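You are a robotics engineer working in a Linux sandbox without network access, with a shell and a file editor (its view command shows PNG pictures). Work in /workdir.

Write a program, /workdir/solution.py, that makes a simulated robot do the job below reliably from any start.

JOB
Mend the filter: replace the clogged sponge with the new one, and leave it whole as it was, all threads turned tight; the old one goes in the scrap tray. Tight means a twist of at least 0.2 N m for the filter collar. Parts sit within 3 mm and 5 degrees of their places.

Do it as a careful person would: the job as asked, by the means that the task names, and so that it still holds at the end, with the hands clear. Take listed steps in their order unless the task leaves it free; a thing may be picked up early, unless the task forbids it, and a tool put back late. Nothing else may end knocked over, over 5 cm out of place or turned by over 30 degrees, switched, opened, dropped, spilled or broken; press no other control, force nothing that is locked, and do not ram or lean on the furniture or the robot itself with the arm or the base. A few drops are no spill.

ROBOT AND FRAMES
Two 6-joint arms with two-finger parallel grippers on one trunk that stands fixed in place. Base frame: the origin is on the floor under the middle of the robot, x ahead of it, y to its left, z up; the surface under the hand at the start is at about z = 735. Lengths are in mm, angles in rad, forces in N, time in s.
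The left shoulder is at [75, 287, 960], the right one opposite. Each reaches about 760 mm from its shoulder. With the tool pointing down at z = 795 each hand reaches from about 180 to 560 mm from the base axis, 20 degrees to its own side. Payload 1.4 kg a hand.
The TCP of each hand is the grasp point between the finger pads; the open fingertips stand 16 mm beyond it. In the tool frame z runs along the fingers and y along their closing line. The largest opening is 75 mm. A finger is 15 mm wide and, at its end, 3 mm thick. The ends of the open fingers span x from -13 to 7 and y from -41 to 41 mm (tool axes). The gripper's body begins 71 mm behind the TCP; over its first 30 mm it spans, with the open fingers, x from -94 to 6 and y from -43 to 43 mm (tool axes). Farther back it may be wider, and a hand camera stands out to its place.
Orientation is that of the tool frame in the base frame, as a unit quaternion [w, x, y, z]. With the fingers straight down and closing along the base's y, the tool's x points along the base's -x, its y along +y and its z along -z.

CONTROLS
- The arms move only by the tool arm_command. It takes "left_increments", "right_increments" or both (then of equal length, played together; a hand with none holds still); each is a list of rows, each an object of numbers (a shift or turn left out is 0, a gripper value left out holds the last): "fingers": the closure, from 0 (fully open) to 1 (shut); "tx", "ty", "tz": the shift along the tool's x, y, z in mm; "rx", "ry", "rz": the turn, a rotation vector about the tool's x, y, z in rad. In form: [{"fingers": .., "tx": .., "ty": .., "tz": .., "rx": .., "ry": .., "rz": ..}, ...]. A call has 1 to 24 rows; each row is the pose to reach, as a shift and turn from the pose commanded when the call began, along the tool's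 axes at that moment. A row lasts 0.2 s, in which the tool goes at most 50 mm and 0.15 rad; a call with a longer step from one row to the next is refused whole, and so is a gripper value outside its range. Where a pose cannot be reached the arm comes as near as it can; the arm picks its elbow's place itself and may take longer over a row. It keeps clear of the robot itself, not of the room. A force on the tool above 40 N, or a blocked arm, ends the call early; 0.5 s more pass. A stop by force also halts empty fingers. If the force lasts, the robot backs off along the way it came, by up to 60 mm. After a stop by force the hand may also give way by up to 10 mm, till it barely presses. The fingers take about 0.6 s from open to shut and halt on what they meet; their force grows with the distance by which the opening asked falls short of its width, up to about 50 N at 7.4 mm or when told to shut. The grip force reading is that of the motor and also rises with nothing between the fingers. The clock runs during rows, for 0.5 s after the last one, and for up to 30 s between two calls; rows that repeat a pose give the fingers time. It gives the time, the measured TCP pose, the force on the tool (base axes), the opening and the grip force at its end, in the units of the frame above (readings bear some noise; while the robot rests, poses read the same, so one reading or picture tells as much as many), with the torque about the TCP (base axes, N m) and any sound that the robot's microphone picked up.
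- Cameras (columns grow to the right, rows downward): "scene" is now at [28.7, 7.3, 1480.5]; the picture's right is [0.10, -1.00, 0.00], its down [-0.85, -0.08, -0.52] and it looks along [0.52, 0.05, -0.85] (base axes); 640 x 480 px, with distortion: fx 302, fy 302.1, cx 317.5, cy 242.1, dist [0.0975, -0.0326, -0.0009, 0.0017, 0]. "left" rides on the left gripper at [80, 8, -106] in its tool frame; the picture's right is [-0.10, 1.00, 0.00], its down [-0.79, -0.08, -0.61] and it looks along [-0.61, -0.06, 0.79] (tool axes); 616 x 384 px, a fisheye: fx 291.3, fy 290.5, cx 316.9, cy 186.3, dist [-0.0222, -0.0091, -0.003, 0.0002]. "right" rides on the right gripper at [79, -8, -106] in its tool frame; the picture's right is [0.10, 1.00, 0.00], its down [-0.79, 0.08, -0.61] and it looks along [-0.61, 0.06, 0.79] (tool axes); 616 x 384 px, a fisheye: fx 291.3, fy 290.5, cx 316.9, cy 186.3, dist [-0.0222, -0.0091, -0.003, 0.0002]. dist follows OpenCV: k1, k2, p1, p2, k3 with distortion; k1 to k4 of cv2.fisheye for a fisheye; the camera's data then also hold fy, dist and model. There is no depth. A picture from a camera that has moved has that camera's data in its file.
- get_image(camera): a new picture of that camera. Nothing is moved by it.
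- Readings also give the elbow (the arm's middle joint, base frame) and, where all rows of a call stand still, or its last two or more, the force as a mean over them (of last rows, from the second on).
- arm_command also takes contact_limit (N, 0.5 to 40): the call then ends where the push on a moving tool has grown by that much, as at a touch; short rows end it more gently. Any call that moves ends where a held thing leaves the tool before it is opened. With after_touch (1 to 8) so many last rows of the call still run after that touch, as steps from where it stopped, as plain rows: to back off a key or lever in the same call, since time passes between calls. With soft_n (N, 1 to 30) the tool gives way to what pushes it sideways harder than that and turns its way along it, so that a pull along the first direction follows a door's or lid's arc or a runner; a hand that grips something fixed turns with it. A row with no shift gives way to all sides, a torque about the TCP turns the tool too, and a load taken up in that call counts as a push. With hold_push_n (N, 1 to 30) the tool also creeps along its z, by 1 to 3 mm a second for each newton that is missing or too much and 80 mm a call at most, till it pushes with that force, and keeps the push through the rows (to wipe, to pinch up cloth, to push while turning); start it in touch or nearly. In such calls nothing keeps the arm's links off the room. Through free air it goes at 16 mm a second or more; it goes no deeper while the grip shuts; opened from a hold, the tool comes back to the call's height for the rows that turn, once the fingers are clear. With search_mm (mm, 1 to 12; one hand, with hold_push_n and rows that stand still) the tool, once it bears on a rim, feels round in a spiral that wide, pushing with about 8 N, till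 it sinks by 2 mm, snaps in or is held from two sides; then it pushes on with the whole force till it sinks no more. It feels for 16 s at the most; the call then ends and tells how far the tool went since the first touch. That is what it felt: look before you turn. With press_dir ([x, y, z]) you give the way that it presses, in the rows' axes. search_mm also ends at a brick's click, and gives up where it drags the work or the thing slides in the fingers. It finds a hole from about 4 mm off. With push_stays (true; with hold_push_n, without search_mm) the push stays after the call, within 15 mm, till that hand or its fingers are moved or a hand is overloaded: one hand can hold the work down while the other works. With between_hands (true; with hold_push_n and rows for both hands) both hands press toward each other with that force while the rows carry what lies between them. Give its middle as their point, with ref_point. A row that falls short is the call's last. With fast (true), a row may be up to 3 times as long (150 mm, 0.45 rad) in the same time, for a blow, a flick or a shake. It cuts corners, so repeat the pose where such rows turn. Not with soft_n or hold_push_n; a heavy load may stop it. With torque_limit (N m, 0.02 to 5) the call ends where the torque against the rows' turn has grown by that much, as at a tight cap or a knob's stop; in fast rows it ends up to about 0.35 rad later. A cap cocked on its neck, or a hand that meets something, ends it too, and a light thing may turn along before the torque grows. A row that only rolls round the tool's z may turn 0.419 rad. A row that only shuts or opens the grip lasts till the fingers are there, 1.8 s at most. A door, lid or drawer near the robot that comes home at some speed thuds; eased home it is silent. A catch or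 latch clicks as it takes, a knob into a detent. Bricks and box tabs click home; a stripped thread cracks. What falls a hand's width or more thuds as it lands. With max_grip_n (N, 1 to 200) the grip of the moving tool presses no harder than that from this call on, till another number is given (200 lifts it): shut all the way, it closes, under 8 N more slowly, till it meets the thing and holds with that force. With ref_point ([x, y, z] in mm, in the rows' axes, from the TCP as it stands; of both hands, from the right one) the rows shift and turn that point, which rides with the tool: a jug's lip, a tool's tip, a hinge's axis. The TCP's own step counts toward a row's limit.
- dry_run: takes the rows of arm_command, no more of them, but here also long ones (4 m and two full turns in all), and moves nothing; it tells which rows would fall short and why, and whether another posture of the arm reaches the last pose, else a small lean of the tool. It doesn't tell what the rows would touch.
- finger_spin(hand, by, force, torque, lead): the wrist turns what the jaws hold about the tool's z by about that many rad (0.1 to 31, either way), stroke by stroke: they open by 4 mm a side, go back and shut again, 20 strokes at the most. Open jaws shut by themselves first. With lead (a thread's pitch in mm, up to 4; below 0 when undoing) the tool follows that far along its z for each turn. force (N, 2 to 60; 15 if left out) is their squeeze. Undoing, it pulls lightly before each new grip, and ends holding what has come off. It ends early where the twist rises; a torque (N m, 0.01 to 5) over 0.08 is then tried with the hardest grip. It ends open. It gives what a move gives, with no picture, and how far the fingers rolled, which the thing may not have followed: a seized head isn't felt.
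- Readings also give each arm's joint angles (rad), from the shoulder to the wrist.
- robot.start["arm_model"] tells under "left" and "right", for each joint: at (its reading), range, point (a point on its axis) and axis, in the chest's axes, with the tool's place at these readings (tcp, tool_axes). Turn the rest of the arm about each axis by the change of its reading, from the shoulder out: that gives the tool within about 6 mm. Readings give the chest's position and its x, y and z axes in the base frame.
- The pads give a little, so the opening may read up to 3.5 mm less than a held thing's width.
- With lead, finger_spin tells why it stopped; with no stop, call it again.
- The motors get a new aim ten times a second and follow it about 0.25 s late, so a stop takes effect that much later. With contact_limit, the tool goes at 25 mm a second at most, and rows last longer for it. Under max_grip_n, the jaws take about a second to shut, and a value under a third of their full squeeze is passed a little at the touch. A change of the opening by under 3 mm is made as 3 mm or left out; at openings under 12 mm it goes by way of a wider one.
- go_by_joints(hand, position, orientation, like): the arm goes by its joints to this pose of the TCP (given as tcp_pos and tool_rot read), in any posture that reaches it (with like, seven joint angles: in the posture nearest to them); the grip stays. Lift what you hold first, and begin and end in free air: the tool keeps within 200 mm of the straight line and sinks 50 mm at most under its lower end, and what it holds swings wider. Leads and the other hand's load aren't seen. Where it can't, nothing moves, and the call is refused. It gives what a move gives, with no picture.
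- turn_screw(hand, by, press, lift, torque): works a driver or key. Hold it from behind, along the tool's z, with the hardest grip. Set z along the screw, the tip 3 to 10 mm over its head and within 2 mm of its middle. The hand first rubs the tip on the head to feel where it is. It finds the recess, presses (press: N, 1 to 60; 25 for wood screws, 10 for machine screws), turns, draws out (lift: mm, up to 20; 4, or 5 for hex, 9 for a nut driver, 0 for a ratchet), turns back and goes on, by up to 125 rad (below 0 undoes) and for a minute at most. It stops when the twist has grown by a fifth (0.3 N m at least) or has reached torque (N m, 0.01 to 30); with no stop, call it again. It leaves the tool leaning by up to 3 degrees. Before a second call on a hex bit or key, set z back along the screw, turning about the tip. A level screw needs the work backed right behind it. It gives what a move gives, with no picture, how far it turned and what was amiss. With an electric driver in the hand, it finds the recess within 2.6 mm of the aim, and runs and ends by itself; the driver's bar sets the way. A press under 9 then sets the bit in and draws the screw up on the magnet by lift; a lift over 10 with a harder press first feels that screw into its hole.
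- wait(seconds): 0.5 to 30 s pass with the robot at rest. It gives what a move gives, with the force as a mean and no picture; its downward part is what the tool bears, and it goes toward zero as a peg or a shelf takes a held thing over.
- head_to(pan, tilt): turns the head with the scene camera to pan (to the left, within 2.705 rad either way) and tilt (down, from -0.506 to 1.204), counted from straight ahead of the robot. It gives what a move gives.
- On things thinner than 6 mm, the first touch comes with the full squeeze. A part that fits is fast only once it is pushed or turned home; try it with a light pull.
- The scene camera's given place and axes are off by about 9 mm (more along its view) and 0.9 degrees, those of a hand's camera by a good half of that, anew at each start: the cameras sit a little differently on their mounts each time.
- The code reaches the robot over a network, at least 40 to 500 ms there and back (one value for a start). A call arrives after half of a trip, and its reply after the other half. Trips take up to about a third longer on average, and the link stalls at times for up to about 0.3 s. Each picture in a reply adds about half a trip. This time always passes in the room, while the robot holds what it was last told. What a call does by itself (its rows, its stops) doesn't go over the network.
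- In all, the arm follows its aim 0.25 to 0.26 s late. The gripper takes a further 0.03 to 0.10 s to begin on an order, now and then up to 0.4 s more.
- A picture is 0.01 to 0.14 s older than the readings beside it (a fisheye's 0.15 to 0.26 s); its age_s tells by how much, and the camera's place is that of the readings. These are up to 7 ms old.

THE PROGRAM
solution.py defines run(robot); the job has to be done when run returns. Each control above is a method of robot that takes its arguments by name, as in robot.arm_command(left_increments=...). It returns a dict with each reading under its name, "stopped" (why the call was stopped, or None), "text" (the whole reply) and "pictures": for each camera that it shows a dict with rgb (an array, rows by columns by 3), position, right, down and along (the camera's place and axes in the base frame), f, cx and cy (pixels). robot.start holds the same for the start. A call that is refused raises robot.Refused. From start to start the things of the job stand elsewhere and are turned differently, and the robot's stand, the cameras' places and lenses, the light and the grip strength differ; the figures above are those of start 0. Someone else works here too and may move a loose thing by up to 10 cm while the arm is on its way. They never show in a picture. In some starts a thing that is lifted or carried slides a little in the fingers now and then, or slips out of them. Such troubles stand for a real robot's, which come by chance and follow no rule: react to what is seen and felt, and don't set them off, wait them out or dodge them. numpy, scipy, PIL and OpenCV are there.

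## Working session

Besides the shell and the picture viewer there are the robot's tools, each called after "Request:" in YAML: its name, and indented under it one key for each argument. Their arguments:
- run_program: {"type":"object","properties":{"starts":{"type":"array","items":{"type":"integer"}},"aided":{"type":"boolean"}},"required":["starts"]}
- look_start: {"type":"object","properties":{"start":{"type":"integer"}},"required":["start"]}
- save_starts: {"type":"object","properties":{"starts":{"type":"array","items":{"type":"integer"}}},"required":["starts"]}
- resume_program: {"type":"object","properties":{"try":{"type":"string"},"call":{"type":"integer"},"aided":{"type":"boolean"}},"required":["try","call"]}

Start 0 reads:
time: 0.0
left_tcp_pos: [250.8, 107.2, 1021.1]
left_tool_rot: [0.005, 0.007, 1.0, -0.006]
left_wrist_force: [0.0, 0.4, -0.3]
left_ft_torque: [0.01, -0.02, 0.0]
left_grip_width: 75.0
left_grasp_force: 0.0
left_joint angles: [0.688, 0.119, 0.0, 1.534, 1.473, 1.569, 0.674]
left_elbow: [99.9, 267.0, 1222.0]
right_tcp_pos: [266.3, -53.2, 1020.3]
right_tool_rot: [0.004, -0.01, 1.0, 0.009]
right_wrist_force: [-0.2, 0.4, -0.2]
right_ft_torque: [-0.01, 0.03, 0.02]
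right_grip_width: 75.0
right_grasp_force: 0.0
right_joint angles: [0.777, 0.311, 0.0, 1.304, 1.511, 1.564, 0.759]
right_elbow: [132.1, -229.2, 1210.9]
chest position: [0.0, -0.1, 959.9]
chest axes: [[1.0, 0.0, 0.0], [0.0, 1.0, 0.0], [0.0, 0.0, 1.0]]
head pan, tilt: [0.098, 1.021]
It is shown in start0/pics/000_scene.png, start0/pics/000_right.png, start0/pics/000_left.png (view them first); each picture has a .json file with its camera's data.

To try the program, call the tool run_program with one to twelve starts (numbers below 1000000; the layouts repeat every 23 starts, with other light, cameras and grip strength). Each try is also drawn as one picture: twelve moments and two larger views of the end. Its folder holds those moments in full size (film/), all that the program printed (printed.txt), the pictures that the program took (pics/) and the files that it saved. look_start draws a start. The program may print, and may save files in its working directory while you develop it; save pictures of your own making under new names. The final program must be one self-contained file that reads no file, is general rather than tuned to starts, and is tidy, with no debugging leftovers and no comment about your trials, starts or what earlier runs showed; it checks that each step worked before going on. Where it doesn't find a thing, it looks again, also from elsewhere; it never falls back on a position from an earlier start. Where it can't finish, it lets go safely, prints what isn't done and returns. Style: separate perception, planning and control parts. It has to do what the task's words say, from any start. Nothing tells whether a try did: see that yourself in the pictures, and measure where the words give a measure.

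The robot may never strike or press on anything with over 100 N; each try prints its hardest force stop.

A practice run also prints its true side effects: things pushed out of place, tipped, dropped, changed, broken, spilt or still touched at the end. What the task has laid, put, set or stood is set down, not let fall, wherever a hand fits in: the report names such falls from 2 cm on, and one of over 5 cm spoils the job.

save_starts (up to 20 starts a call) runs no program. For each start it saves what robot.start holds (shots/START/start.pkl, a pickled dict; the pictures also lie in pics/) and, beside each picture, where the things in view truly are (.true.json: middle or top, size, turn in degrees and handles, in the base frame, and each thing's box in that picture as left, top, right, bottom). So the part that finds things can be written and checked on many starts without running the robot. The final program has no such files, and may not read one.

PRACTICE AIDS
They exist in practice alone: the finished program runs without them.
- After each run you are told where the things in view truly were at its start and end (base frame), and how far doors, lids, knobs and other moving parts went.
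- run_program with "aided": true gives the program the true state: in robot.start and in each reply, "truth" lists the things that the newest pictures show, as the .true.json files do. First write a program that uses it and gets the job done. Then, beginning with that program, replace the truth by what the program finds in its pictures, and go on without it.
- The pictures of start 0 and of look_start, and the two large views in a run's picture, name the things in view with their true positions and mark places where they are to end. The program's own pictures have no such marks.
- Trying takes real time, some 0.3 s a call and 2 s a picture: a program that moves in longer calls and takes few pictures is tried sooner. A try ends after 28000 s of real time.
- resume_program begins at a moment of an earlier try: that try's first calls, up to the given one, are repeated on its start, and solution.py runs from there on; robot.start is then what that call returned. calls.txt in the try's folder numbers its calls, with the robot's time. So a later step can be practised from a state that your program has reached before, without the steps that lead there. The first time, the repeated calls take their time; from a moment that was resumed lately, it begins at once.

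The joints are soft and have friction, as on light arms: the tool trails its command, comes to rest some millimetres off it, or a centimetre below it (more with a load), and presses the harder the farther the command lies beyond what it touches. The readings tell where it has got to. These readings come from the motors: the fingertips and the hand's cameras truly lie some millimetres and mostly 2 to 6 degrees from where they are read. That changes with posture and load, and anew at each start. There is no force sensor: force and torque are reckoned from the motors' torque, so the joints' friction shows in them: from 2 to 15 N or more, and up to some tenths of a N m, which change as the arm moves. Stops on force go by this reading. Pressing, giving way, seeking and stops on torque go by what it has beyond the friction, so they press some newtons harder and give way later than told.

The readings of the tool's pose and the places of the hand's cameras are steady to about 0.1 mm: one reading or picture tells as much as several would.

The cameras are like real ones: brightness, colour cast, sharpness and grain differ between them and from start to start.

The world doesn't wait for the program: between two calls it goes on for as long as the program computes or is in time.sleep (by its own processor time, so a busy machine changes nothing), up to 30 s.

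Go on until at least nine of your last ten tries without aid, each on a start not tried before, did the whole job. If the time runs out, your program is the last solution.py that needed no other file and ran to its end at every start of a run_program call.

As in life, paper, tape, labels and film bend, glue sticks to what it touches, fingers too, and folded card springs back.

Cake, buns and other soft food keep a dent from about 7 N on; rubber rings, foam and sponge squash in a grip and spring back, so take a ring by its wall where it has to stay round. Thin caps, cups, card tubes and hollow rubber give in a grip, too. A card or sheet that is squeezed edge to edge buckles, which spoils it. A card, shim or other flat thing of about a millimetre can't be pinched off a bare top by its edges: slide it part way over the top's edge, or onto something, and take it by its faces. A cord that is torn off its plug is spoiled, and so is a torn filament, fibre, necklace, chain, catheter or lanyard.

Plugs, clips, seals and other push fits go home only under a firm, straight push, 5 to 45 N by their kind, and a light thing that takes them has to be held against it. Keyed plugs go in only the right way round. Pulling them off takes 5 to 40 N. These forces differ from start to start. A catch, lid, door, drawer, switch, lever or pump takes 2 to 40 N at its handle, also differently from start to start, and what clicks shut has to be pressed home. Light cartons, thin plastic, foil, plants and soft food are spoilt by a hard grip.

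```bash
cd /workdir; ls -laR . | head -50; cat start0/pics/*.json; nproc; python3 -V
```

```text
.:
total 16
drwxr-xr-x  4 agent agent 4096 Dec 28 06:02 .
drwxr-xr-x 22 root  root  4096 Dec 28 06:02 ..
drwxr-xr-x  2 agent agent 4096 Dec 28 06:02 pics
drwxr-xr-x  3 agent agent 4096 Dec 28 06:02 start0

./pics:
total 8
drwxr-xr-x 2 agent agent 4096 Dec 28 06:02 .
drwxr-xr-x 4 agent agent 4096 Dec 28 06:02 ..

./start0:
total 12
drwxr-xr-x 3 agent agent 4096 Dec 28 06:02 .
drwxr-xr-x 4 agent agent 4096 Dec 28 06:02 ..
drwxr-xr-x 2 agent agent 4096 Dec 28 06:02 pics

./start0/pics:
total 1092
drwxr-xr-x 2 agent agent   4096 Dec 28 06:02 .
drwxr-xr-x 3 agent agent   4096 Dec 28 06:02 ..
-rw-r--r-- 1 agent agent    274 Jan  1  1970 000_left.json
-rw-r--r-- 1 agent agent 317896 Jan  1  1970 000_left.png
-rw-r--r-- 1 agent agent    270 Jan  1  1970 000_right.json
-rw-r--r-- 1 agent agent 373670 Jan  1  1970 000_right.png
-rw-r--r-- 1 agent agent    272 Jan  1  1970 000_scene.json
-rw-r--r-- 1 agent agent 398319 Jan  1  1970 000_scene.png
{"position": [169.2, 117.4, 1125.4], "right": [0.1109, 0.9938, -0.0086], "down": [0.7791, -0.0815, 0.6215], "along": [0.617, -0.0756, -0.7833], "f": 291.3, "cx": 316.9, "cy": 186.3, "fy": 290.5, "dist": [-0.0222, -0.0091, -0.003, 0.0002], "model": "fisheye", "age_s": 0.176}{"position": [186.5, -63.7, 1125.8], "right": [-0.1163, 0.993, 0.0173], "down": [0.7804, 0.0806, 0.62], "along": [0.6143, 0.0856, -0.7844], "f": 291.3, "cx": 316.9, "cy": 186.3, "fy": 290.5, "dist": [-0.0222, -0.0091, -0.003, 0.0002], "model": "fisheye", "age_s": 0.165}{"position": [28.7, 7.3, 1480.5], "right": [0.0972, -0.9953, 0.0], "down": [-0.8482, -0.0828, -0.5232], "along": [0.5208, 0.0508, -0.8522], "f": 302.0, "cx": 317.5, "cy": 242.1, "fy": 302.1, "dist": [0.0975, -0.0326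, -0.0009, 0.0017, 0], "model": "radial", "age_s": 0.097}2
Python 3.13.15
```

View /workdir/start0/pics/000_scene.png

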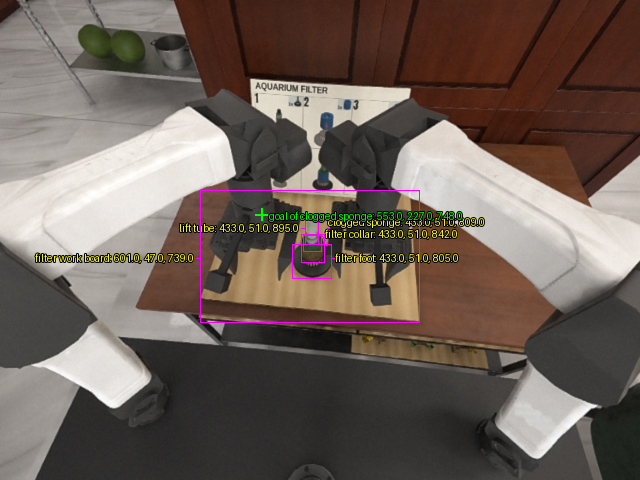

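View /workdir/start0/pics/000_right.png

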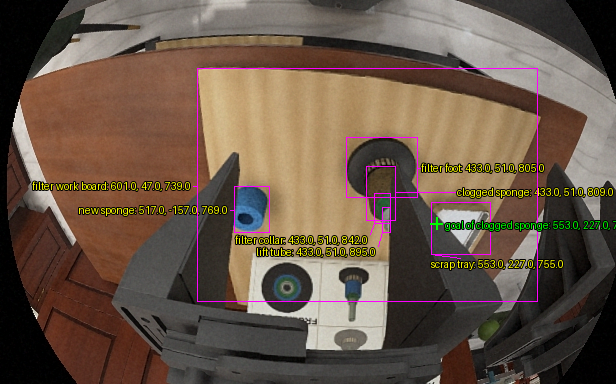

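View /workdir/start0/pics/000_left.png

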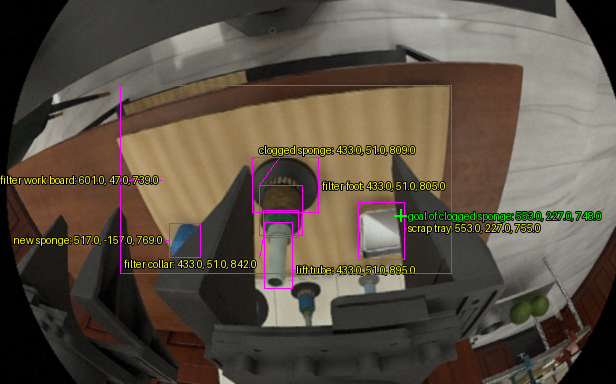

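Request:
save_starts:
  starts: [0,1,2,3,4,5,6,7,8,9,10,11,12,13,14,15,16,17,18,19]

```text
shots/0: start.pkl, pics/000_scene.true.json, pics/000_right.true.json, pics/000_left.true.json
shots/1: start.pkl, pics/000_scene.true.json, pics/000_right.true.json, pics/000_left.true.json
shots/2: start.pkl, pics/000_scene.true.json, pics/000_right.true.json, pics/000_left.true.json
shots/3: start.pkl, pics/000_scene.true.json, pics/000_right.true.json, pics/000_left.true.json
shots/4: start.pkl, pics/000_scene.true.json, pics/000_right.true.json, pics/000_left.true.json
shots/5: start.pkl, pics/000_scene.true.json, pics/000_right.true.json, pics/000_left.true.json
shots/6: start.pkl, pics/000_scene.true.json, pics/000_right.true.json, pics/000_left.true.json
shots/7: start.pkl, pics/000_scene.true.json, pics/000_right.true.json, pics/000_left.true.json
shots/8: start.pkl, pics/000_scene.true.json, pics/000_right.true.json, pics/000_left.true.json
shots/9: start.pkl, pics/000_scene.true.json, pics/000_right.true.json, pics/000_left.true.json
shots/10: start.pkl, pics/000_scene.true.json, pics/000_right.true.json, pics/000_left.true.json
shots/11: start.pkl, pics/000_scene.true.json, pics/000_right.true.json, pics/000_left.true.json
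shots/12: start.pkl, pics/000_scene.true.json, pics/000_right.true.json, pics/000_left.true.json
shots/13: start.pkl, pics/000_scene.true.json, pics/000_right.true.json, pics/000_left.true.json
shots/14: start.pkl, pics/000_scene.true.json, pics/000_right.true.json, pics/000_left.true.json
shots/15: start.pkl, pics/000_scene.true.json, pics/000_right.true.json, pics/000_left.true.json
shots/16: start.pkl, pics/000_scene.true.json, pics/000_right.true.json, pics/000_left.true.json
shots/17: start.pkl, pics/000_scene.true.json, pics/000_right.true.json, pics/000_left.true.json
shots/18: start.pkl, pics/000_scene.true.json, pics/000_right.true.json, pics/000_left.true.json
shots/19: start.pkl, pics/000_scene.true.json, pics/000_right.true.json, pics/000_left.true.json
```

Request:
look_start:
  start: 1

```text
time: 0.0
left_tcp_pos: [250.8, 106.1, 1020.8]
left_tool_rot: [0.003, 0.009, 1.0, -0.008]
left_wrist_force: [-0.9, -0.6, -0.4]
left_ft_torque: [0.0, 0.03, 0.02]
left_grip_width: 75.0
left_grasp_force: 0.1
left_joint angles: [0.688, 0.122, 0.0, 1.532, 1.471, 1.564, 0.67]
left_elbow: [99.9, 267.1, 1222.1]
right_tcp_pos: [265.9, -68.9, 1020.6]
right_tool_rot: [0.01, -0.008, 1.0, 0.003]
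right_wrist_force: [-0.5, -0.1, 0.0]
right_ft_torque: [0.0, 0.01, -0.01]
right_grip_width: 75.0
right_grasp_force: 0.0
right_joint angles: [0.752, 0.262, 0.0, 1.363, 1.499, 1.58, 0.737]
right_elbow: [125.1, -239.0, 1215.1]
chest position: [0.1, 0.0, 960.0]
chest axes: [[1.0, 0.0004, 0.0], [-0.0004, 1.0, 0.0], [0.0, 0.0, 1.0]]
head pan, tilt: [0.044, 0.997]
pictures: runs/002_start1/pics/000_scene.png, runs/002_start1/pics/000_right.png, runs/002_start1/pics/000_left.png
```

Request:
save_starts:
  starts: [20,21,22,23,24,25]

```text
shots/20: start.pkl, pics/000_scene.true.json, pics/000_right.true.json, pics/000_left.true.json
shots/21: start.pkl, pics/000_scene.true.json, pics/000_right.true.json, pics/000_left.true.json
shots/22: start.pkl, pics/000_scene.true.json, pics/000_right.true.json, pics/000_left.true.json
shots/23: start.pkl, pics/000_scene.true.json, pics/000_right.true.json, pics/000_left.true.json
shots/24: start.pkl, pics/000_scene.true.json, pics/000_right.true.json, pics/000_left.true.json
shots/25: start.pkl, pics/000_scene.true.json, pics/000_right.true.json, pics/000_left.true.json
```

```bash
cd /workdir; ls shots/0 shots/0/pics; cat shots/0/pics/*.true.json; python3 -c "
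import pickle
d=pickle.load(open('shots/0/start.pkl','rb'))
for k,v in d.items():
    if k=='pictures':
        for c,p in v.items(): print(c,{a:(b if a!='rgb' else b.shape) for a,b in p.items()})
    else: print(k,':',v)
"; pip list 2>/dev/null
```

```text
shots/0:
pics
start.pkl

shots/0/pics:
000_left.json
000_left.png
000_left.true.json
000_right.json
000_right.png
000_right.true.json
000_scene.json
000_scene.png
000_scene.true.json
{"time_s": 0.0, "things": [{"name": "filter foot", "centre": [433.0, 51.0, 805.0], "size": [110.0, 110.0, 122.0], "yaw": -52.0, "tilt": 0, "foot_top_z": [744.0, 866.0], "box": [252, 157, 318, 212]}, {"name": "new sponge", "centre": [517.0, -157.0, 769.0], "size": [58.0, 58.0, 50.0], "yaw": 90.0, "tilt": 0, "foot_top_z": [744.0, 794.0], "box": [169, 223, 200, 257]}, {"name": "filter collar", "centre": [433.0, 51.0, 842.0], "size": [46.0, 46.0, 16.0], "yaw": -52.0, "tilt": 0, "foot_top_z": [834.0, 850.0], "box": [263, 210, 298, 237]}, {"name": "lift tube", "centre": [433.0, 51.0, 895.0], "size": [31.0, 31.0, 85.0], "yaw": -52.0, "tilt": 0, "foot_top_z": [852.0, 937.0], "box": [264, 222, 292, 288]}, {"name": "clogged sponge", "centre": [433.0, 51.0, 809.0], "size": [58.0, 58.0, 50.0], "yaw": -52.0, "tilt": 0, "foot_top_z": [784.0, 834.0], "box": [259, 185, 302, 235]}, {"name": "airlift scrap", "top": [553.0, 227.0, 748.0], "size": [114.0, 114.0], "yaw": -90.0}, {"name": "scrap tray", "centre": [553.0, 227.0, 755.0], "size": [120.0, 120.0, 22.0], "yaw": -90.0, "tilt": 0, "foot_top_z": [744.0, 766.0], "box": [358, 202, 404, 259]}, {"name": "filter work board", "centre": [601.0, 47.0, 739.0], "size": [550.0, 620.0, 9.0], "yaw": -90.0, "tilt": 0, "foot_top_z": [735.0, 744.0], "box": [120, 85, 451, 273]}]}{"time_s": 0.0, "things": [{"name": "filter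 foot", "centre": [433.0, 51.0, 805.0], "size": [110.0, 110.0, 122.0], "yaw": -52.0, "tilt": 0, "foot_top_z": [744.0, 866.0], "box": [346, 137, 417, 197]}, {"name": "new sponge", "centre": [517.0, -157.0, 769.0], "size": [58.0, 58.0, 50.0], "yaw": 90.0, "tilt": 0, "foot_top_z": [744.0, 794.0], "box": [234, 186, 269, 232]}, {"name": "filter collar", "centre": [433.0, 51.0, 842.0], "size": [46.0, 46.0, 16.0], "yaw": -52.0, "tilt": 0, "foot_top_z": [834.0, 850.0], "box": [374, 193, 390, 223]}, {"name": "lift tube", "centre": [433.0, 51.0, 895.0], "size": [31.0, 31.0, 85.0], "yaw": -52.0, "tilt": 0, "foot_top_z": [852.0, 937.0], "box": [382, 207, 390, 232]}, {"name": "clogged sponge", "centre": [433.0, 51.0, 809.0], "size": [58.0, 58.0, 50.0], "yaw": -52.0, "tilt": 0, "foot_top_z": [784.0, 834.0], "box": [366, 166, 395, 220]}, {"name": "airlift scrap", "top": [553.0, 227.0, 748.0], "size": [114.0, 114.0], "yaw": -90.0}, {"name": "scrap tray", "centre": [553.0, 227.0, 755.0], "size": [120.0, 120.0, 22.0], "yaw": -90.0, "tilt": 0, "foot_top_z": [744.0, 766.0], "box": [431, 202, 490, 254]}, {"name": "filter work board", "centre": [601.0, 47.0, 739.0], "size": [550.0, 620.0, 9.0], "yaw": -90.0, "tilt": 0, "foot_top_z": [735.0, 744.0], "box": [197, 68, 537, 301]}]}{"time_s": 0.0, "things": [{"name": "filter foot", "centre": [433.0, 51.0, 805.0], "size": [110.0, 110.0, 122.0], "yaw": -52.0, "tilt": 0, "foot_top_z": [744.0, 866.0], "box": [292, 244, 331, 278]}, {"name": "new sponge", "centre": [517.0, -157.0, 769.0], "size": [58.0, 58.0, 50.0], "yaw": 90.0, "tilt": 0, "foot_top_z": [744.0, 794.0]}, {"name": "filter collar", "centre": [433.0, 51.0, 842.0], "size": [46.0, 46.0, 16.0], "yaw": -52.0, "tilt": 0, "foot_top_z": [834.0, 850.0], "box": [303, 235, 321, 251]}, {"name": "lift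 tube", "centre": [433.0, 51.0, 895.0], "size": [31.0, 31.0, 85.0], "yaw": -52.0, "tilt": 0, "foot_top_z": [852.0, 937.0], "box": [305, 214, 318, 244]}, {"name": "clogged sponge", "centre": [433.0, 51.0, 809.0], "size": [58.0, 58.0, 50.0], "yaw": -52.0, "tilt": 0, "foot_top_z": [784.0, 834.0], "box": [301, 234, 324, 262]}, {"name": "airlift scrap", "top": [553.0, 227.0, 748.0], "size": [114.0, 114.0], "yaw": -90.0}, {"name": "scrap tray", "centre": [553.0, 227.0, 755.0], "size": [120.0, 120.0, 22.0], "yaw": -90.0, "tilt": 0, "foot_top_z": [744.0, 766.0]}, {"name": "filter work board", "centre": [601.0, 47.0, 739.0], "size": [550.0, 620.0, 9.0], "yaw": -90.0, "tilt": 0, "foot_top_z": [735.0, 744.0], "box": [200, 190, 419, 322]}]}stopped : None
text : time: 0.0
left_tcp_pos: [250.8, 107.2, 1021.1]
left_tool_rot: [0.005, 0.007, 1.0, -0.006]
left_wrist_force: [0.0, 0.4, -0.3]
left_ft_torque: [0.01, -0.02, 0.0]
left_grip_width: 75.0
left_grasp_force: 0.0
left_joint angles: [0.688, 0.119, 0.0, 1.534, 1.473, 1.569, 0.674]
left_elbow: [99.9, 267.0, 1222.0]
right_tcp_pos: [266.3, -53.2, 1020.3]
right_tool_rot: [0.004, -0.01, 1.0, 0.009]
right_wrist_force: [-0.2, 0.4, -0.2]
right_ft_torque: [-0.01, 0.03, 0.02]
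right_grip_width: 75.0
right_grasp_force: 0.0
right_joint angles: [0.777, 0.311, 0.0, 1.304, 1.511, 1.564, 0.759]
right_elbow: [132.1, -229.2, 1210.9]
chest position: [0.0, -0.1, 959.9]
chest axes: [[1.0, 0.0, 0.0], [0.0, 1.0, 0.0], [0.0, 0.0, 1.0]]
head pan, tilt: [0.098, 1.021]
time : 0.0
left_tcp_pos : [250.8, 107.2, 1021.1]
left_tool_rot : [0.005, 0.007, 1.0, -0.006]
left_wrist_force : [0.0, 0.4, -0.3]
left_ft_torque : [0.01, -0.02, 0.0]
left_grip_width : 75.0
left_grasp_force : 0.0
left_joint angles : [0.688, 0.119, 0.0, 1.534, 1.473, 1.569, 0.674]
left_elbow : [99.9, 267.0, 1222.0]
right_tcp_pos : [266.3, -53.2, 1020.3]
right_tool_rot : [0.004, -0.01, 1.0, 0.009]
right_wrist_force : [-0.2, 0.4, -0.2]
right_ft_torque : [-0.01, 0.03, 0.02]
right_grip_width : 75.0
right_grasp_force : 0.0
right_joint angles : [0.777, 0.311, 0.0, 1.304, 1.511, 1.564, 0.759]
right_elbow : [132.1, -229.2, 1210.9]
chest position : [0.0, -0.1, 959.9]
chest axes : [[1.0, 0.0, 0.0], [0.0, 1.0, 0.0], [0.0, 0.0, 1.0]]
head pan, tilt : [0.098, 1.021]
scene {'position': array([  28.7,    7.3, 1480.5]), 'right': array([ 0.0972, -0.9953,  0.    ]), 'down': array([-0.8482, -0.0828, -0.5232]), 'along': array([ 0.5208,  0.0508, -0.8522]), 'f': 302.0, 'cx': 317.5, 'cy': 242.1, 'fy': 302.1, 'dist': array([ 0.0975, -0.0326, -0.0009,  0.0017,  0.    ]), 'model': 'radial', 'age_s': 0.097, 'rgb': (480, 640, 3)}
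right {'position': array([ 186.5,  -63.7, 1125.8]), 'right': array([-0.1163,  0.993 ,  0.0173]), 'down': array([0.7804, 0.0806, 0.62  ]), 'along': array([ 0.6143,  0.0856, -0.7844]), 'f': 291.3, 'cx': 316.9, 'cy': 186.3, 'fy': 290.5, 'dist': array([-0.0222, -0.0091, -0.003 ,  0.0002]), 'model': 'fisheye', 'age_s': 0.165, 'rgb': (384, 616, 3)}
left {'position': array([ 169.2,  117.4, 1125.4]), 'right': array([ 0.1109,  0.9938, -0.0086]), 'down': array([ 0.7791, -0.0815,  0.6215]), 'along': array([ 0.617 , -0.0756, -0.7833]), 'f': 291.3, 'cx': 316.9, 'cy': 186.3, 'fy': 290.5, 'dist': array([-0.0222, -0.0091, -0.003 ,  0.0002]), 'model': 'fisheye', 'age_s': 0.176, 'rgb': (384, 616, 3)}
arm_model : {'left': {'at': [0.68801, 0.11851, 0.00017, 1.53467, 1.47253, 1.5687, 0.6744], 'range': [[-2.58309, 3.01942], [-1.53589, 2.05949], [0.0, 0.0], [0.03491, 3.05433], [-1.53589, 1.53589], [0.03491, 3.10669], [-2.05949, 2.05949]], 'point': [[60.0, 300.0, -40.9], [75.4, 287.3, 0.0], [75.4, 287.3, 0.0], [99.5, 267.5, 262.1], [292.0, 109.3, 301.8], [323.4, 83.5, 228.4], [293.3, 108.1, 192.5]], 'axis': [[0.0, 0.0, -1.0], [0.635, 0.7725, 0.0], [0.0, 0.0, 0.0], [0.635, 0.7725, 0.0], [0.635, 0.7725, 0.0], [0.7724, -0.6349, 0.0159], [-0.011, 0.0117, 0.9999]], 'slides': [False, False, False, False, False, False, False], 'tcp': [250.8, 107.2, 61.0], 'tool_axes': [[-0.9998, 0.0136, -0.0112], [0.0137, 0.9998, -0.0115], [0.011, -0.0117, -0.9999]]}, 'right': {'at': [0.7772, 0.31015, 0.0, 1.30306, 1.51111, 1.56434, 0.75869], 'range': [[-2.58309, 3.01942], [-1.53589, 2.05949], [0.0, 0.0], [0.03491, 3.05433], [-1.53589, 1.53589], [0.03491, 3.10669], [-2.05949, 2.05949]], 'point': [[60.0, -300.0, -40.9], [74.2, -286.0, 0.0], [74.2, -286.0, 0.0], [131.7, -229.4, 251.4], [308.0, -56.0, 301.0], [337.1, -27.4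, 227.7], [309.2, -54.5, 191.7]], 'axis': [[0.0, 0.0, 1.0], [-0.7013, 0.7129, 0.0], [0.0, 0.0, 0.0], [-0.7013, 0.7129, 0.0], [-0.7013, 0.7129, 0.0], [-0.7128, -0.7012, -0.0173], [0.0078, 0.0167, -0.9998]], 'slides': [False, False, False, False, False, False, False], 'tcp': [266.2, -53.2, 60.3], 'tool_axes': [[-0.9998, -0.0185, -0.0081], [-0.0186, 0.9997, 0.0166], [0.0078, 0.0167, -0.9998]]}}
```

```bash
cd /workdir; python3 -c "
import json,glob,pickle
for s in range(26):
    T={}
    for c in ['scene','left','right']:
        for t in json.load(open(f'shots/{s}/pics/000_{c}.true.json'))['things']: T[t['name']]=t
    d=pickle.load(open(f'shots/{s}/start.pkl','rb'))
    print(s, d['left_tcp_pos'], d['right_tcp_pos'], d['head pan, tilt'])
    for n,t in T.items(): print('    ',n,t.get('centre',t.get('top')),t['size'],t['yaw'],t.get('foot_top_z'))
"
```

```text
0 [250.8, 107.2, 1021.1] [266.3, -53.2, 1020.3] [0.098, 1.021]
     filter foot [433.0, 51.0, 805.0] [110.0, 110.0, 122.0] -52.0 [744.0, 866.0]
     new sponge [517.0, -157.0, 769.0] [58.0, 58.0, 50.0] 90.0 [744.0, 794.0]
     filter collar [433.0, 51.0, 842.0] [46.0, 46.0, 16.0] -52.0 [834.0, 850.0]
     lift tube [433.0, 51.0, 895.0] [31.0, 31.0, 85.0] -52.0 [852.0, 937.0]
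     clogged sponge [433.0, 51.0, 809.0] [58.0, 58.0, 50.0] -52.0 [784.0, 834.0]
     airlift scrap [553.0, 227.0, 748.0] [114.0, 114.0] -90.0 None
     scrap tray [553.0, 227.0, 755.0] [120.0, 120.0, 22.0] -90.0 [744.0, 766.0]
     filter work board [601.0, 47.0, 739.0] [550.0, 620.0, 9.0] -90.0 [735.0, 744.0]
1 [250.8, 106.1, 1020.8] [265.9, -68.9, 1020.6] [0.044, 0.997]
     filter foot [496.0, 22.0, 805.0] [110.0, 110.0, 122.0] -76.0 [744.0, 866.0]
     new sponge [406.0, -121.0, 769.0] [58.0, 58.0, 50.0] 163.0 [744.0, 794.0]
     filter collar [496.0, 22.0, 842.0] [46.0, 46.0, 16.0] -76.0 [834.0, 850.0]
     lift tube [496.0, 22.0, 895.0] [31.0, 31.0, 85.0] -76.0 [852.0, 937.0]
     clogged sponge [496.0, 22.0, 809.0] [58.0, 58.0, 50.0] -76.0 [784.0, 834.0]
     airlift scrap [473.0, 212.0, 748.0] [114.0, 114.0] -89.0 None
     scrap tray [473.0, 212.0, 755.0] [120.0, 120.0, 22.0] -89.0 [744.0, 766.0]
     filter work board [526.0, 33.0, 739.0] [550.0, 620.0, 9.0] -89.0 [735.0, 744.0]
2 [307.1, 303.1, 1021.4] [296.2, -165.0, 1024.3] [0.019, 1.098]
     filter foot [335.0, -82.0, 805.0] [110.0, 110.0, 122.0] -124.0 [744.0, 866.0]
     new sponge [443.0, -258.0, 769.0] [58.0, 58.0, 50.0] 96.0 [744.0, 794.0]
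     filter collar [335.0, -82.0, 842.0] [46.0, 46.0, 16.0] -124.0 [834.0, 850.0]
     lift tube [335.0, -82.0, 895.0] [31.0, 31.0, 85.0] -124.0 [852.0, 937.0]
     clogged sponge [335.0, -82.0, 809.0] [58.0, 58.0, 50.0] -124.0 [784.0, 834.0]
     airlift scrap [470.0, 136.0, 748.0] [114.0, 114.0] -92.0 None
     scrap tray [470.0, 136.0, 755.0] [120.0, 120.0, 22.0] -92.0 [744.0, 766.0]
     filter work board [514.0, -45.0, 739.0] [550.0, 620.0, 9.0] -92.0 [735.0, 744.0]
     filter leaflet [673.0, -51.0, 877.0] [420.0, 193.0, 265.0] -92.0 [744.0, 1009.0]
3 [269.8, 64.8, 1020.4] [274.9, -188.7, 1019.7] [0.037, 1.07]
     filter foot [346.0, -112.0, 805.0] [110.0, 110.0, 122.0] -91.0 [744.0, 866.0]
     new sponge [510.0, -202.0, 769.0] [58.0, 58.0, 50.0] 115.0 [744.0, 794.0]
     filter collar [346.0, -112.0, 842.0] [46.0, 46.0, 16.0] -91.0 [834.0, 850.0]
     lift tube [346.0, -112.0, 895.0] [31.0, 31.0, 85.0] -91.0 [852.0, 937.0]
     clogged sponge [346.0, -112.0, 809.0] [58.0, 58.0, 50.0] -91.0 [784.0, 834.0]
     airlift scrap [468.0, 185.0, 748.0] [114.0, 114.0] -91.0 None
     scrap tray [468.0, 185.0, 755.0] [120.0, 120.0, 22.0] -91.0 [744.0, 766.0]
     filter work board [514.0, 4.0, 739.0] [550.0, 620.0, 9.0] -91.0 [735.0, 744.0]
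     filter leaflet [673.0, 0.0, 877.0] [420.0, 193.0, 265.0] -91.0 [744.0, 1009.0]
4 [307.0, 298.4, 1016.1] [293.4, -264.3, 1019.7] [-0.449, 0.939]
     filter foot [437.0, -121.0, 805.0] [110.0, 110.0, 122.0] -87.0 [744.0, 866.0]
     new sponge [378.0, -276.0, 769.0] [58.0, 58.0, 50.0] 40.0 [744.0, 794.0]
     filter collar [437.0, -121.0, 842.0] [46.0, 46.0, 16.0] -87.0 [834.0, 850.0]
     lift tube [437.0, -121.0, 895.0] [31.0, 31.0, 85.0] -87.0 [852.0, 937.0]
     clogged sponge [437.0, -121.0, 809.0] [58.0, 58.0, 50.0] -87.0 [784.0, 834.0]
     airlift scrap [443.0, 80.0, 748.0] [114.0, 114.0] -86.0 None
     scrap tray [443.0, 80.0, 755.0] [120.0, 120.0, 22.0] -86.0 [744.0, 766.0]
     filter work board [504.0, -97.0, 739.0] [550.0, 620.0, 9.0] -86.0 [735.0, 744.0]
     filter leaflet [662.0, -87.0, 877.0] [420.0, 193.0, 265.0] -86.0 [744.0, 1009.0]
5 [398.7, 297.9, 883.6] [398.1, -300.8, 882.8] [-0.567, 1.187]
     filter foot [237.0, -197.0, 805.0] [110.0, 110.0, 122.0] -156.0 [744.0, 866.0]
     filter collar [237.0, -197.0, 842.0] [46.0, 46.0, 16.0] -156.0 [834.0, 850.0]
     lift tube [237.0, -197.0, 895.0] [31.0, 31.0, 85.0] -156.0 [852.0, 937.0]
     clogged sponge [237.0, -197.0, 809.0] [58.0, 58.0, 50.0] -156.0 [784.0, 834.0]
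     airlift scrap [453.0, -172.0, 748.0] [114.0, 114.0] -135.0 None
     filter work board [361.0, -335.0, 739.0] [550.0, 620.0, 9.0] -135.0 [735.0, 744.0]
     filter leaflet [474.0, -447.0, 877.0] [420.0, 193.0, 265.0] -135.0 [744.0, 1009.0]
     scrap tray [453.0, -172.0, 755.0] [120.0, 120.0, 22.0] -135.0 [744.0, 766.0]
6 [312.3, 328.1, 1018.7] [400.3, -303.2, 883.5] [0.372, 1.143]
     filter foot [244.0, 166.0, 805.0] [110.0, 110.0, 122.0] -63.0 [744.0, 866.0]
     new sponge [481.0, 189.0, 769.0] [58.0, 58.0, 50.0] 70.0 [744.0, 794.0]
     filter collar [244.0, 166.0, 842.0] [46.0, 46.0, 16.0] -63.0 [834.0, 850.0]
     lift tube [244.0, 166.0, 895.0] [31.0, 31.0, 85.0] -63.0 [852.0, 937.0]
     clogged sponge [244.0, 166.0, 809.0] [58.0, 58.0, 50.0] -63.0 [784.0, 834.0]
     airlift scrap [210.0, 369.0, 748.0] [114.0, 114.0] -44.0 None
     filter leaflet [485.0, 393.0, 877.0] [420.0, 193.0, 265.0] -44.0 [744.0, 1009.0]
     filter work board [374.0, 279.0, 739.0] [550.0, 620.0, 9.0] -44.0 [735.0, 744.0]
     scrap tray [210.0, 369.0, 755.0] [120.0, 120.0, 22.0] -44.0 [744.0, 766.0]
7 [304.6, 146.4, 1019.5] [258.3, -100.7, 1018.8] [0.152, 1.082]
     filter foot [375.0, 20.0, 805.0] [110.0, 110.0, 122.0] -54.0 [744.0, 866.0]
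     new sponge [450.0, -153.0, 769.0] [58.0, 58.0, 50.0] 165.0 [744.0, 794.0]
     filter collar [375.0, 20.0, 842.0] [46.0, 46.0, 16.0] -54.0 [834.0, 850.0]
     lift tube [375.0, 20.0, 895.0] [31.0, 31.0, 85.0] -54.0 [852.0, 937.0]
     clogged sponge [375.0, 20.0, 809.0] [58.0, 58.0, 50.0] -54.0 [784.0, 834.0]
     airlift scrap [457.0, 215.0, 748.0] [114.0, 114.0] -90.0 None
     scrap tray [457.0, 215.0, 755.0] [120.0, 120.0, 22.0] -90.0 [744.0, 766.0]
     filter work board [508.0, 35.0, 739.0] [550.0, 620.0, 9.0] -90.0 [735.0, 744.0]
     filter leaflet [667.0, 36.0, 877.0] [420.0, 193.0, 265.0] -90.0 [744.0, 1009.0]
8 [276.8, 185.9, 1019.8] [398.8, -297.1, 883.4] [0.356, 1.065]
     filter foot [418.0, 88.0, 805.0] [110.0, 110.0, 122.0] -101.0 [744.0, 866.0]
     new sponge [300.0, 64.0, 769.0] [58.0, 58.0, 50.0] 32.0 [744.0, 794.0]
     filter collar [418.0, 88.0, 842.0] [46.0, 46.0, 16.0] -101.0 [834.0, 850.0]
     lift tube [418.0, 88.0, 895.0] [31.0, 31.0, 85.0] -101.0 [852.0, 937.0]
     clogged sponge [418.0, 88.0, 809.0] [58.0, 58.0, 50.0] -101.0 [784.0, 834.0]
     airlift scrap [397.0, 299.0, 748.0] [114.0, 114.0] -88.0 None
     scrap tray [397.0, 299.0, 755.0] [120.0, 120.0, 22.0] -88.0 [744.0, 766.0]
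     filter work board [455.0, 121.0, 739.0] [550.0, 620.0, 9.0] -88.0 [735.0, 744.0]
     filter leaflet [613.0, 128.0, 877.0] [420.0, 193.0, 265.0] -88.0 [744.0, 1009.0]
9 [298.2, 144.6, 1021.6] [253.1, -107.3, 1019.2] [-0.03, 1.04]
     filter foot [421.0, 16.0, 805.0] [110.0, 110.0, 122.0] -89.0 [744.0, 866.0]
     new sponge [462.0, -159.0, 769.0] [58.0, 58.0, 50.0] -37.0 [744.0, 794.0]
     filter collar [421.0, 16.0, 842.0] [46.0, 46.0, 16.0] -89.0 [834.0, 850.0]
     lift tube [421.0, 16.0, 895.0] [31.0, 31.0, 85.0] -89.0 [852.0, 937.0]
     clogged sponge [421.0, 16.0, 809.0] [58.0, 58.0, 50.0] -89.0 [784.0, 834.0]
     airlift scrap [409.0, 152.0, 748.0] [114.0, 114.0] -89.0 None
     scrap tray [409.0, 152.0, 755.0] [120.0, 120.0, 22.0] -89.0 [744.0, 766.0]
     filter work board [462.0, -28.0, 739.0] [550.0, 620.0, 9.0] -89.0 [735.0, 744.0]
     filter leaflet [621.0, -25.0, 877.0] [420.0, 193.0, 265.0] -89.0 [744.0, 1009.0]
10 [309.0, 301.9, 1016.2] [286.2, -273.6, 1020.0] [-0.127, 1.026]
     filter foot [393.0, -117.0, 805.0] [110.0, 110.0, 122.0] -78.0 [744.0, 866.0]
     new sponge [567.0, -303.0, 769.0] [58.0, 58.0, 50.0] -76.0 [744.0, 794.0]
     filter collar [393.0, -117.0, 842.0] [46.0, 46.0, 16.0] -78.0 [834.0, 850.0]
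     lift tube [393.0, -117.0, 895.0] [31.0, 31.0, 85.0] -78.0 [852.0, 937.0]
     clogged sponge [393.0, -117.0, 809.0] [58.0, 58.0, 50.0] -78.0 [784.0, 834.0]
     airlift scrap [497.0, 79.0, 748.0] [114.0, 114.0] -89.0 None
     scrap tray [497.0, 79.0, 755.0] [120.0, 120.0, 22.0] -89.0 [744.0, 766.0]
     filter work board [550.0, -100.0, 739.0] [550.0, 620.0, 9.0] -89.0 [735.0, 744.0]
11 [259.8, 97.3, 1019.7] [257.1, -101.7, 1019.7] [-0.061, 0.981]
     filter foot [462.0, 46.0, 805.0] [110.0, 110.0, 122.0] -170.0 [744.0, 866.0]
     new sponge [414.0, -244.0, 769.0] [58.0, 58.0, 50.0] -84.0 [744.0, 794.0]
     filter collar [462.0, 46.0, 842.0] [46.0, 46.0, 16.0] -170.0 [834.0, 850.0]
     lift tube [462.0, 46.0, 895.0] [31.0, 31.0, 85.0] -170.0 [852.0, 937.0]
     clogged sponge [462.0, 46.0, 809.0] [58.0, 58.0, 50.0] -170.0 [784.0, 834.0]
     airlift scrap [680.0, 76.0, 748.0] [114.0, 114.0] -134.0 None
     filter work board [590.0, -88.0, 739.0] [550.0, 620.0, 9.0] -134.0 [735.0, 744.0]
12 [260.4, 86.2, 1021.3] [250.4, -112.3, 1019.6] [0.033, 1.056]
     filter foot [382.0, -12.0, 805.0] [110.0, 110.0, 122.0] -135.0 [744.0, 866.0]
     new sponge [538.0, -122.0, 769.0] [58.0, 58.0, 50.0] 40.0 [744.0, 794.0]
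     filter collar [382.0, -12.0, 842.0] [46.0, 46.0, 16.0] -135.0 [834.0, 850.0]
     lift tube [382.0, -12.0, 895.0] [31.0, 31.0, 85.0] -135.0 [852.0, 937.0]
     clogged sponge [382.0, -12.0, 809.0] [58.0, 58.0, 50.0] -135.0 [784.0, 834.0]
     airlift scrap [500.0, 149.0, 748.0] [114.0, 114.0] -90.0 None
     scrap tray [500.0, 149.0, 755.0] [120.0, 120.0, 22.0] -90.0 [744.0, 766.0]
     filter work board [550.0, -31.0, 739.0] [550.0, 620.0, 9.0] -90.0 [735.0, 744.0]
13 [265.3, 56.0, 1021.4] [289.8, -166.6, 1019.5] [-0.183, 1.038]
     filter foot [422.0, -53.0, 805.0] [110.0, 110.0, 122.0] -69.0 [744.0, 866.0]
     new sponge [476.0, -288.0, 769.0] [58.0, 58.0, 50.0] -109.0 [744.0, 794.0]
     filter collar [422.0, -53.0, 842.0] [46.0, 46.0, 16.0] -69.0 [834.0, 850.0]
     lift tube [422.0, -53.0, 895.0] [31.0, 31.0, 85.0] -69.0 [852.0, 937.0]
     clogged sponge [422.0, -53.0, 809.0] [58.0, 58.0, 50.0] -69.0 [784.0, 834.0]
     airlift scrap [511.0, 90.0, 748.0] [114.0, 114.0] -92.0 None
     scrap tray [511.0, 90.0, 755.0] [120.0, 120.0, 22.0] -92.0 [744.0, 766.0]
     filter work board [554.0, -92.0, 739.0] [550.0, 620.0, 9.0] -92.0 [735.0, 744.0]
14 [268.0, 70.7, 1020.9] [298.0, -260.7, 1019.5] [-0.286, 1.045]
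     filter foot [432.0, -100.0, 805.0] [110.0, 110.0, 122.0] -109.0 [744.0, 866.0]
     new sponge [380.0, -304.0, 769.0] [58.0, 58.0, 50.0] -156.0 [744.0, 794.0]
     filter collar [432.0, -100.0, 842.0] [46.0, 46.0, 16.0] -109.0 [834.0, 850.0]
     lift tube [432.0, -100.0, 895.0] [31.0, 31.0, 85.0] -109.0 [852.0, 937.0]
     clogged sponge [432.0, -100.0, 809.0] [58.0, 58.0, 50.0] -109.0 [784.0, 834.0]
     airlift scrap [417.0, 67.0, 748.0] [114.0, 114.0] -89.0 None
     scrap tray [417.0, 67.0, 755.0] [120.0, 120.0, 22.0] -89.0 [744.0, 766.0]
     filter work board [469.0, -112.0, 739.0] [550.0, 620.0, 9.0] -89.0 [735.0, 744.0]
     filter leaflet [627.0, -111.0, 877.0] [420.0, 193.0, 265.0] -89.0 [744.0, 1009.0]
15 [292.7, 264.9, 1019.0] [399.1, -301.8, 883.8] [0.229, 1.073]
     filter foot [352.0, 97.0, 805.0] [110.0, 110.0, 122.0] -128.0 [744.0, 866.0]
     new sponge [417.0, -84.0, 769.0] [58.0, 58.0, 50.0] -15.0 [744.0, 794.0]
     filter collar [352.0, 97.0, 842.0] [46.0, 46.0, 16.0] -128.0 [834.0, 850.0]
     lift tube [352.0, 97.0, 895.0] [31.0, 31.0, 85.0] -128.0 [852.0, 937.0]
     clogged sponge [352.0, 97.0, 809.0] [58.0, 58.0, 50.0] -128.0 [784.0, 834.0]
     airlift scrap [467.0, 254.0, 748.0] [114.0, 114.0] -90.0 None
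     scrap tray [467.0, 254.0, 755.0] [120.0, 120.0, 22.0] -90.0 [744.0, 766.0]
     filter work board [518.0, 74.0, 739.0] [550.0, 620.0, 9.0] -90.0 [735.0, 744.0]
16 [254.4, 94.2, 1021.0] [302.5, -137.9, 1020.9] [0.054, 1.068]
     filter foot [401.0, -38.0, 805.0] [110.0, 110.0, 122.0] -107.0 [744.0, 866.0]
     new sponge [384.0, -220.0, 769.0] [58.0, 58.0, 50.0] -109.0 [744.0, 794.0]
     filter collar [401.0, -38.0, 842.0] [46.0, 46.0, 16.0] -107.0 [834.0, 850.0]
     lift tube [401.0, -38.0, 895.0] [31.0, 31.0, 85.0] -107.0 [852.0, 937.0]
     clogged sponge [401.0, -38.0, 809.0] [58.0, 58.0, 50.0] -107.0 [784.0, 834.0]
     airlift scrap [465.0, 153.0, 748.0] [114.0, 114.0] -93.0 None
     scrap tray [465.0, 153.0, 755.0] [120.0, 120.0, 22.0] -93.0 [744.0, 766.0]
     filter work board [507.0, -29.0, 739.0] [550.0, 620.0, 9.0] -93.0 [735.0, 744.0]
     filter leaflet [665.0, -37.0, 877.0] [420.0, 193.0, 265.0] -93.0 [744.0, 1009.0]
17 [262.3, 68.4, 1021.4] [279.9, -181.5, 1019.6] [0.0, 1.108]
     filter foot [332.0, -52.0, 805.0] [110.0, 110.0, 122.0] -110.0 [744.0, 866.0]
     new sponge [456.0, -115.0, 769.0] [58.0, 58.0, 50.0] 110.0 [744.0, 794.0]
     filter collar [332.0, -52.0, 842.0] [46.0, 46.0, 16.0] -110.0 [834.0, 850.0]
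     lift tube [332.0, -52.0, 895.0] [31.0, 31.0, 85.0] -110.0 [852.0, 937.0]
     clogged sponge [332.0, -52.0, 809.0] [58.0, 58.0, 50.0] -110.0 [784.0, 834.0]
     airlift scrap [468.0, 96.0, 748.0] [114.0, 114.0] -90.0 None
     scrap tray [468.0, 96.0, 755.0] [120.0, 120.0, 22.0] -90.0 [744.0, 766.0]
     filter work board [517.0, -84.0, 739.0] [550.0, 620.0, 9.0] -90.0 [735.0, 744.0]
     filter leaflet [676.0, -85.0, 877.0] [420.0, 193.0, 265.0] -90.0 [744.0, 1009.0]
18 [283.0, 175.5, 1020.1] [264.5, -61.3, 1020.7] [0.077, 0.981]
     filter foot [472.0, 70.0, 805.0] [110.0, 110.0, 122.0] -70.0 [744.0, 866.0]
     new sponge [608.0, -26.0, 769.0] [58.0, 58.0, 50.0] 112.0 [744.0, 794.0]
     filter collar [472.0, 70.0, 842.0] [46.0, 46.0, 16.0] -70.0 [834.0, 850.0]
     lift tube [472.0, 70.0, 895.0] [31.0, 31.0, 85.0] -70.0 [852.0, 937.0]
     clogged sponge [472.0, 70.0, 809.0] [58.0, 58.0, 50.0] -70.0 [784.0, 834.0]
     airlift scrap [558.0, 224.0, 748.0] [114.0, 114.0] -89.0 None
     scrap tray [558.0, 224.0, 755.0] [120.0, 120.0, 22.0] -89.0 [744.0, 766.0]
19 [253.5, 99.2, 1021.5] [303.1, -150.6, 1024.6] [-0.056, 1.023]
     filter foot [445.0, -1.0, 805.0] [110.0, 110.0, 122.0] -85.0 [744.0, 866.0]
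     new sponge [507.0, -145.0, 769.0] [58.0, 58.0, 50.0] 133.0 [744.0, 794.0]
     filter collar [445.0, -1.0, 842.0] [46.0, 46.0, 16.0] -85.0 [834.0, 850.0]
     lift tube [445.0, -1.0, 895.0] [31.0, 31.0, 85.0] -85.0 [852.0, 937.0]
     clogged sponge [445.0, -1.0, 809.0] [58.0, 58.0, 50.0] -85.0 [784.0, 834.0]
     airlift scrap [446.0, 182.0, 748.0] [114.0, 114.0] -87.0 None
     scrap tray [446.0, 182.0, 755.0] [120.0, 120.0, 22.0] -87.0 [744.0, 766.0]
     filter work board [506.0, 6.0, 739.0] [550.0, 620.0, 9.0] -87.0 [735.0, 744.0]
     filter leaflet [664.0, 15.0, 877.0] [420.0, 193.0, 265.0] -87.0 [744.0, 1009.0]
20 [285.8, 170.7, 1020.2] [258.4, -100.2, 1019.3] [0.115, 1.059]
     filter foot [406.0, 11.0, 805.0] [110.0, 110.0, 122.0] -55.0 [744.0, 866.0]
     new sponge [516.0, -111.0, 769.0] [58.0, 58.0, 50.0] -90.0 [744.0, 794.0]
     filter collar [406.0, 11.0, 842.0] [46.0, 46.0, 16.0] -55.0 [834.0, 850.0]
     lift tube [406.0, 11.0, 895.0] [31.0, 31.0, 85.0] -55.0 [852.0, 937.0]
     clogged sponge [406.0, 11.0, 809.0] [58.0, 58.0, 50.0] -55.0 [784.0, 834.0]
     airlift scrap [504.0, 223.0, 748.0] [114.0, 114.0] -90.0 None
     scrap tray [504.0, 223.0, 755.0] [120.0, 120.0, 22.0] -90.0 [744.0, 766.0]
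     filter work board [553.0, 42.0, 739.0] [550.0, 620.0, 9.0] -90.0 [735.0, 744.0]
21 [260.2, 94.1, 1019.8] [297.9, -146.9, 1020.9] [-0.08, 1.075]
     filter foot [343.0, -90.0, 805.0] [110.0, 110.0, 122.0] -84.0 [744.0, 866.0]
     new sponge [490.0, -159.0, 769.0] [58.0, 58.0, 50.0] -71.0 [744.0, 794.0]
     filter collar [343.0, -90.0, 842.0] [46.0, 46.0, 16.0] -84.0 [834.0, 850.0]
     lift tube [343.0, -90.0, 895.0] [31.0, 31.0, 85.0] -84.0 [852.0, 937.0]
     clogged sponge [343.0, -90.0, 809.0] [58.0, 58.0, 50.0] -84.0 [784.0, 834.0]
     airlift scrap [445.0, 199.0, 748.0] [114.0, 114.0] -88.0 None
     scrap tray [445.0, 199.0, 755.0] [120.0, 120.0, 22.0] -88.0 [744.0, 766.0]
     filter work board [501.0, 21.0, 739.0] [550.0, 620.0, 9.0] -88.0 [735.0, 744.0]
     filter leaflet [660.0, 27.0, 877.0] [420.0, 193.0, 265.0] -88.0 [744.0, 1009.0]
22 [256.5, 83.9, 1021.0] [280.3, -184.4, 1018.5] [-0.148, 1.058]
     filter foot [404.0, -49.0, 805.0] [110.0, 110.0, 122.0] -67.0 [744.0, 866.0]
     new sponge [439.0, -266.0, 769.0] [58.0, 58.0, 50.0] -24.0 [744.0, 794.0]
     filter collar [404.0, -49.0, 842.0] [46.0, 46.0, 16.0] -67.0 [834.0, 850.0]
     lift tube [404.0, -49.0, 895.0] [31.0, 31.0, 85.0] -67.0 [852.0, 937.0]
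     clogged sponge [404.0, -49.0, 809.0] [58.0, 58.0, 50.0] -67.0 [784.0, 834.0]
     airlift scrap [497.0, 130.0, 748.0] [114.0, 114.0] -91.0 None
     scrap tray [497.0, 130.0, 755.0] [120.0, 120.0, 22.0] -91.0 [744.0, 766.0]
     filter work board [542.0, -52.0, 739.0] [550.0, 620.0, 9.0] -91.0 [735.0, 744.0]
23 [286.6, 169.6, 1021.0] [262.1, -80.2, 1020.2] [0.061, 1.025]
     filter foot [433.0, 52.0, 805.0] [110.0, 110.0, 122.0] -52.0 [744.0, 866.0]
     new sponge [517.0, -157.0, 769.0] [58.0, 58.0, 50.0] 90.0 [744.0, 794.0]
     filter collar [433.0, 52.0, 842.0] [46.0, 46.0, 16.0] -52.0 [834.0, 850.0]
     lift tube [433.0, 52.0, 895.0] [31.0, 31.0, 85.0] -52.0 [852.0, 937.0]
     clogged sponge [433.0, 52.0, 809.0] [58.0, 58.0, 50.0] -52.0 [784.0, 834.0]
     airlift scrap [553.0, 227.0, 748.0] [114.0, 114.0] -90.0 None
     scrap tray [553.0, 227.0, 755.0] [120.0, 120.0, 22.0] -90.0 [744.0, 766.0]
     filter work board [601.0, 47.0, 739.0] [550.0, 620.0, 9.0] -90.0 [735.0, 744.0]
24 [291.2, 167.1, 1020.2] [303.0, -138.3, 1021.0] [0.096, 0.995]
     filter foot [496.0, 22.0, 805.0] [110.0, 110.0, 122.0] -76.0 [744.0, 866.0]
     new sponge [406.0, -121.0, 769.0] [58.0, 58.0, 50.0] 163.0 [744.0, 794.0]
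     filter collar [496.0, 22.0, 842.0] [46.0, 46.0, 16.0] -76.0 [834.0, 850.0]
     lift tube [496.0, 22.0, 895.0] [31.0, 31.0, 85.0] -76.0 [852.0, 937.0]
     clogged sponge [496.0, 22.0, 809.0] [58.0, 58.0, 50.0] -76.0 [784.0, 834.0]
     airlift scrap [473.0, 212.0, 748.0] [114.0, 114.0] -89.0 None
     scrap tray [473.0, 212.0, 755.0] [120.0, 120.0, 22.0] -89.0 [744.0, 766.0]
     filter work board [526.0, 33.0, 739.0] [550.0, 620.0, 9.0] -89.0 [735.0, 744.0]
25 [307.2, 303.2, 1015.5] [289.0, -164.7, 1019.5] [-0.314, 0.941]
     filter foot [335.0, -82.0, 805.0] [110.0, 110.0, 122.0] -124.0 [744.0, 866.0]
     new sponge [443.0, -258.0, 769.0] [58.0, 58.0, 50.0] 96.0 [744.0, 794.0]
     filter collar [335.0, -82.0, 842.0] [46.0, 46.0, 16.0] -124.0 [834.0, 850.0]
     lift tube [335.0, -82.0, 895.0] [31.0, 31.0, 85.0] -124.0 [852.0, 937.0]
     clogged sponge [335.0, -82.0, 809.0] [58.0, 58.0, 50.0] -124.0 [784.0, 834.0]
     airlift scrap [470.0, 136.0, 748.0] [114.0, 114.0] -92.0 None
     scrap tray [470.0, 136.0, 755.0] [120.0, 120.0, 22.0] -92.0 [744.0, 766.0]
     filter work board [514.0, -45.0, 739.0] [550.0, 620.0, 9.0] -92.0 [735.0, 744.0]
     filter leaflet [673.0, -51.0, 877.0] [420.0, 193.0, 265.0] -92.0 [744.0, 1009.0]
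```

```bash
cd /workdir; mkdir -p tmp; python3 -c "
from PIL import Image
W=Image.new('RGB',(640*3,480*3))
for i,s in enumerate(range(1,10)):
    W.paste(Image.open(f'shots/{s}/pics/000_scene.png'),(640*(i%3),480*(i//3)))
W.save('tmp/m.png')
"; python3 -c "import cv2,scipy,numpy;print(cv2.__version__,scipy.__version__,numpy.__version__)"; python3 -c "import matplotlib"; python3 -c "import torch"; python3 -c "import sklearn"; which gcc; free -g
```

```text
4.12.0 1.16.1 2.3.5
               total        used        free      shared  buff/cache   available
Mem:               3           0           3           0           0           3
Swap:              0           0           0Traceback (most recent call last):
  File "<string>", line 1, in <module>
    import matplotlib
ModuleNotFoundError: No module named 'matplotlib'
Traceback (most recent call last):
  File "<string>", line 1, in <module>
    import torch
ModuleNotFoundError: No module named 'torch'
Traceback (most recent call last):
  File "<string>", line 1, in <module>
    import sklearn
ModuleNotFoundError: No module named 'sklearn'
which: no gcc in (/usr/local/sbin:/usr/local/bin:/usr/sbin:/usr/bin:/sbin:/bin)
```

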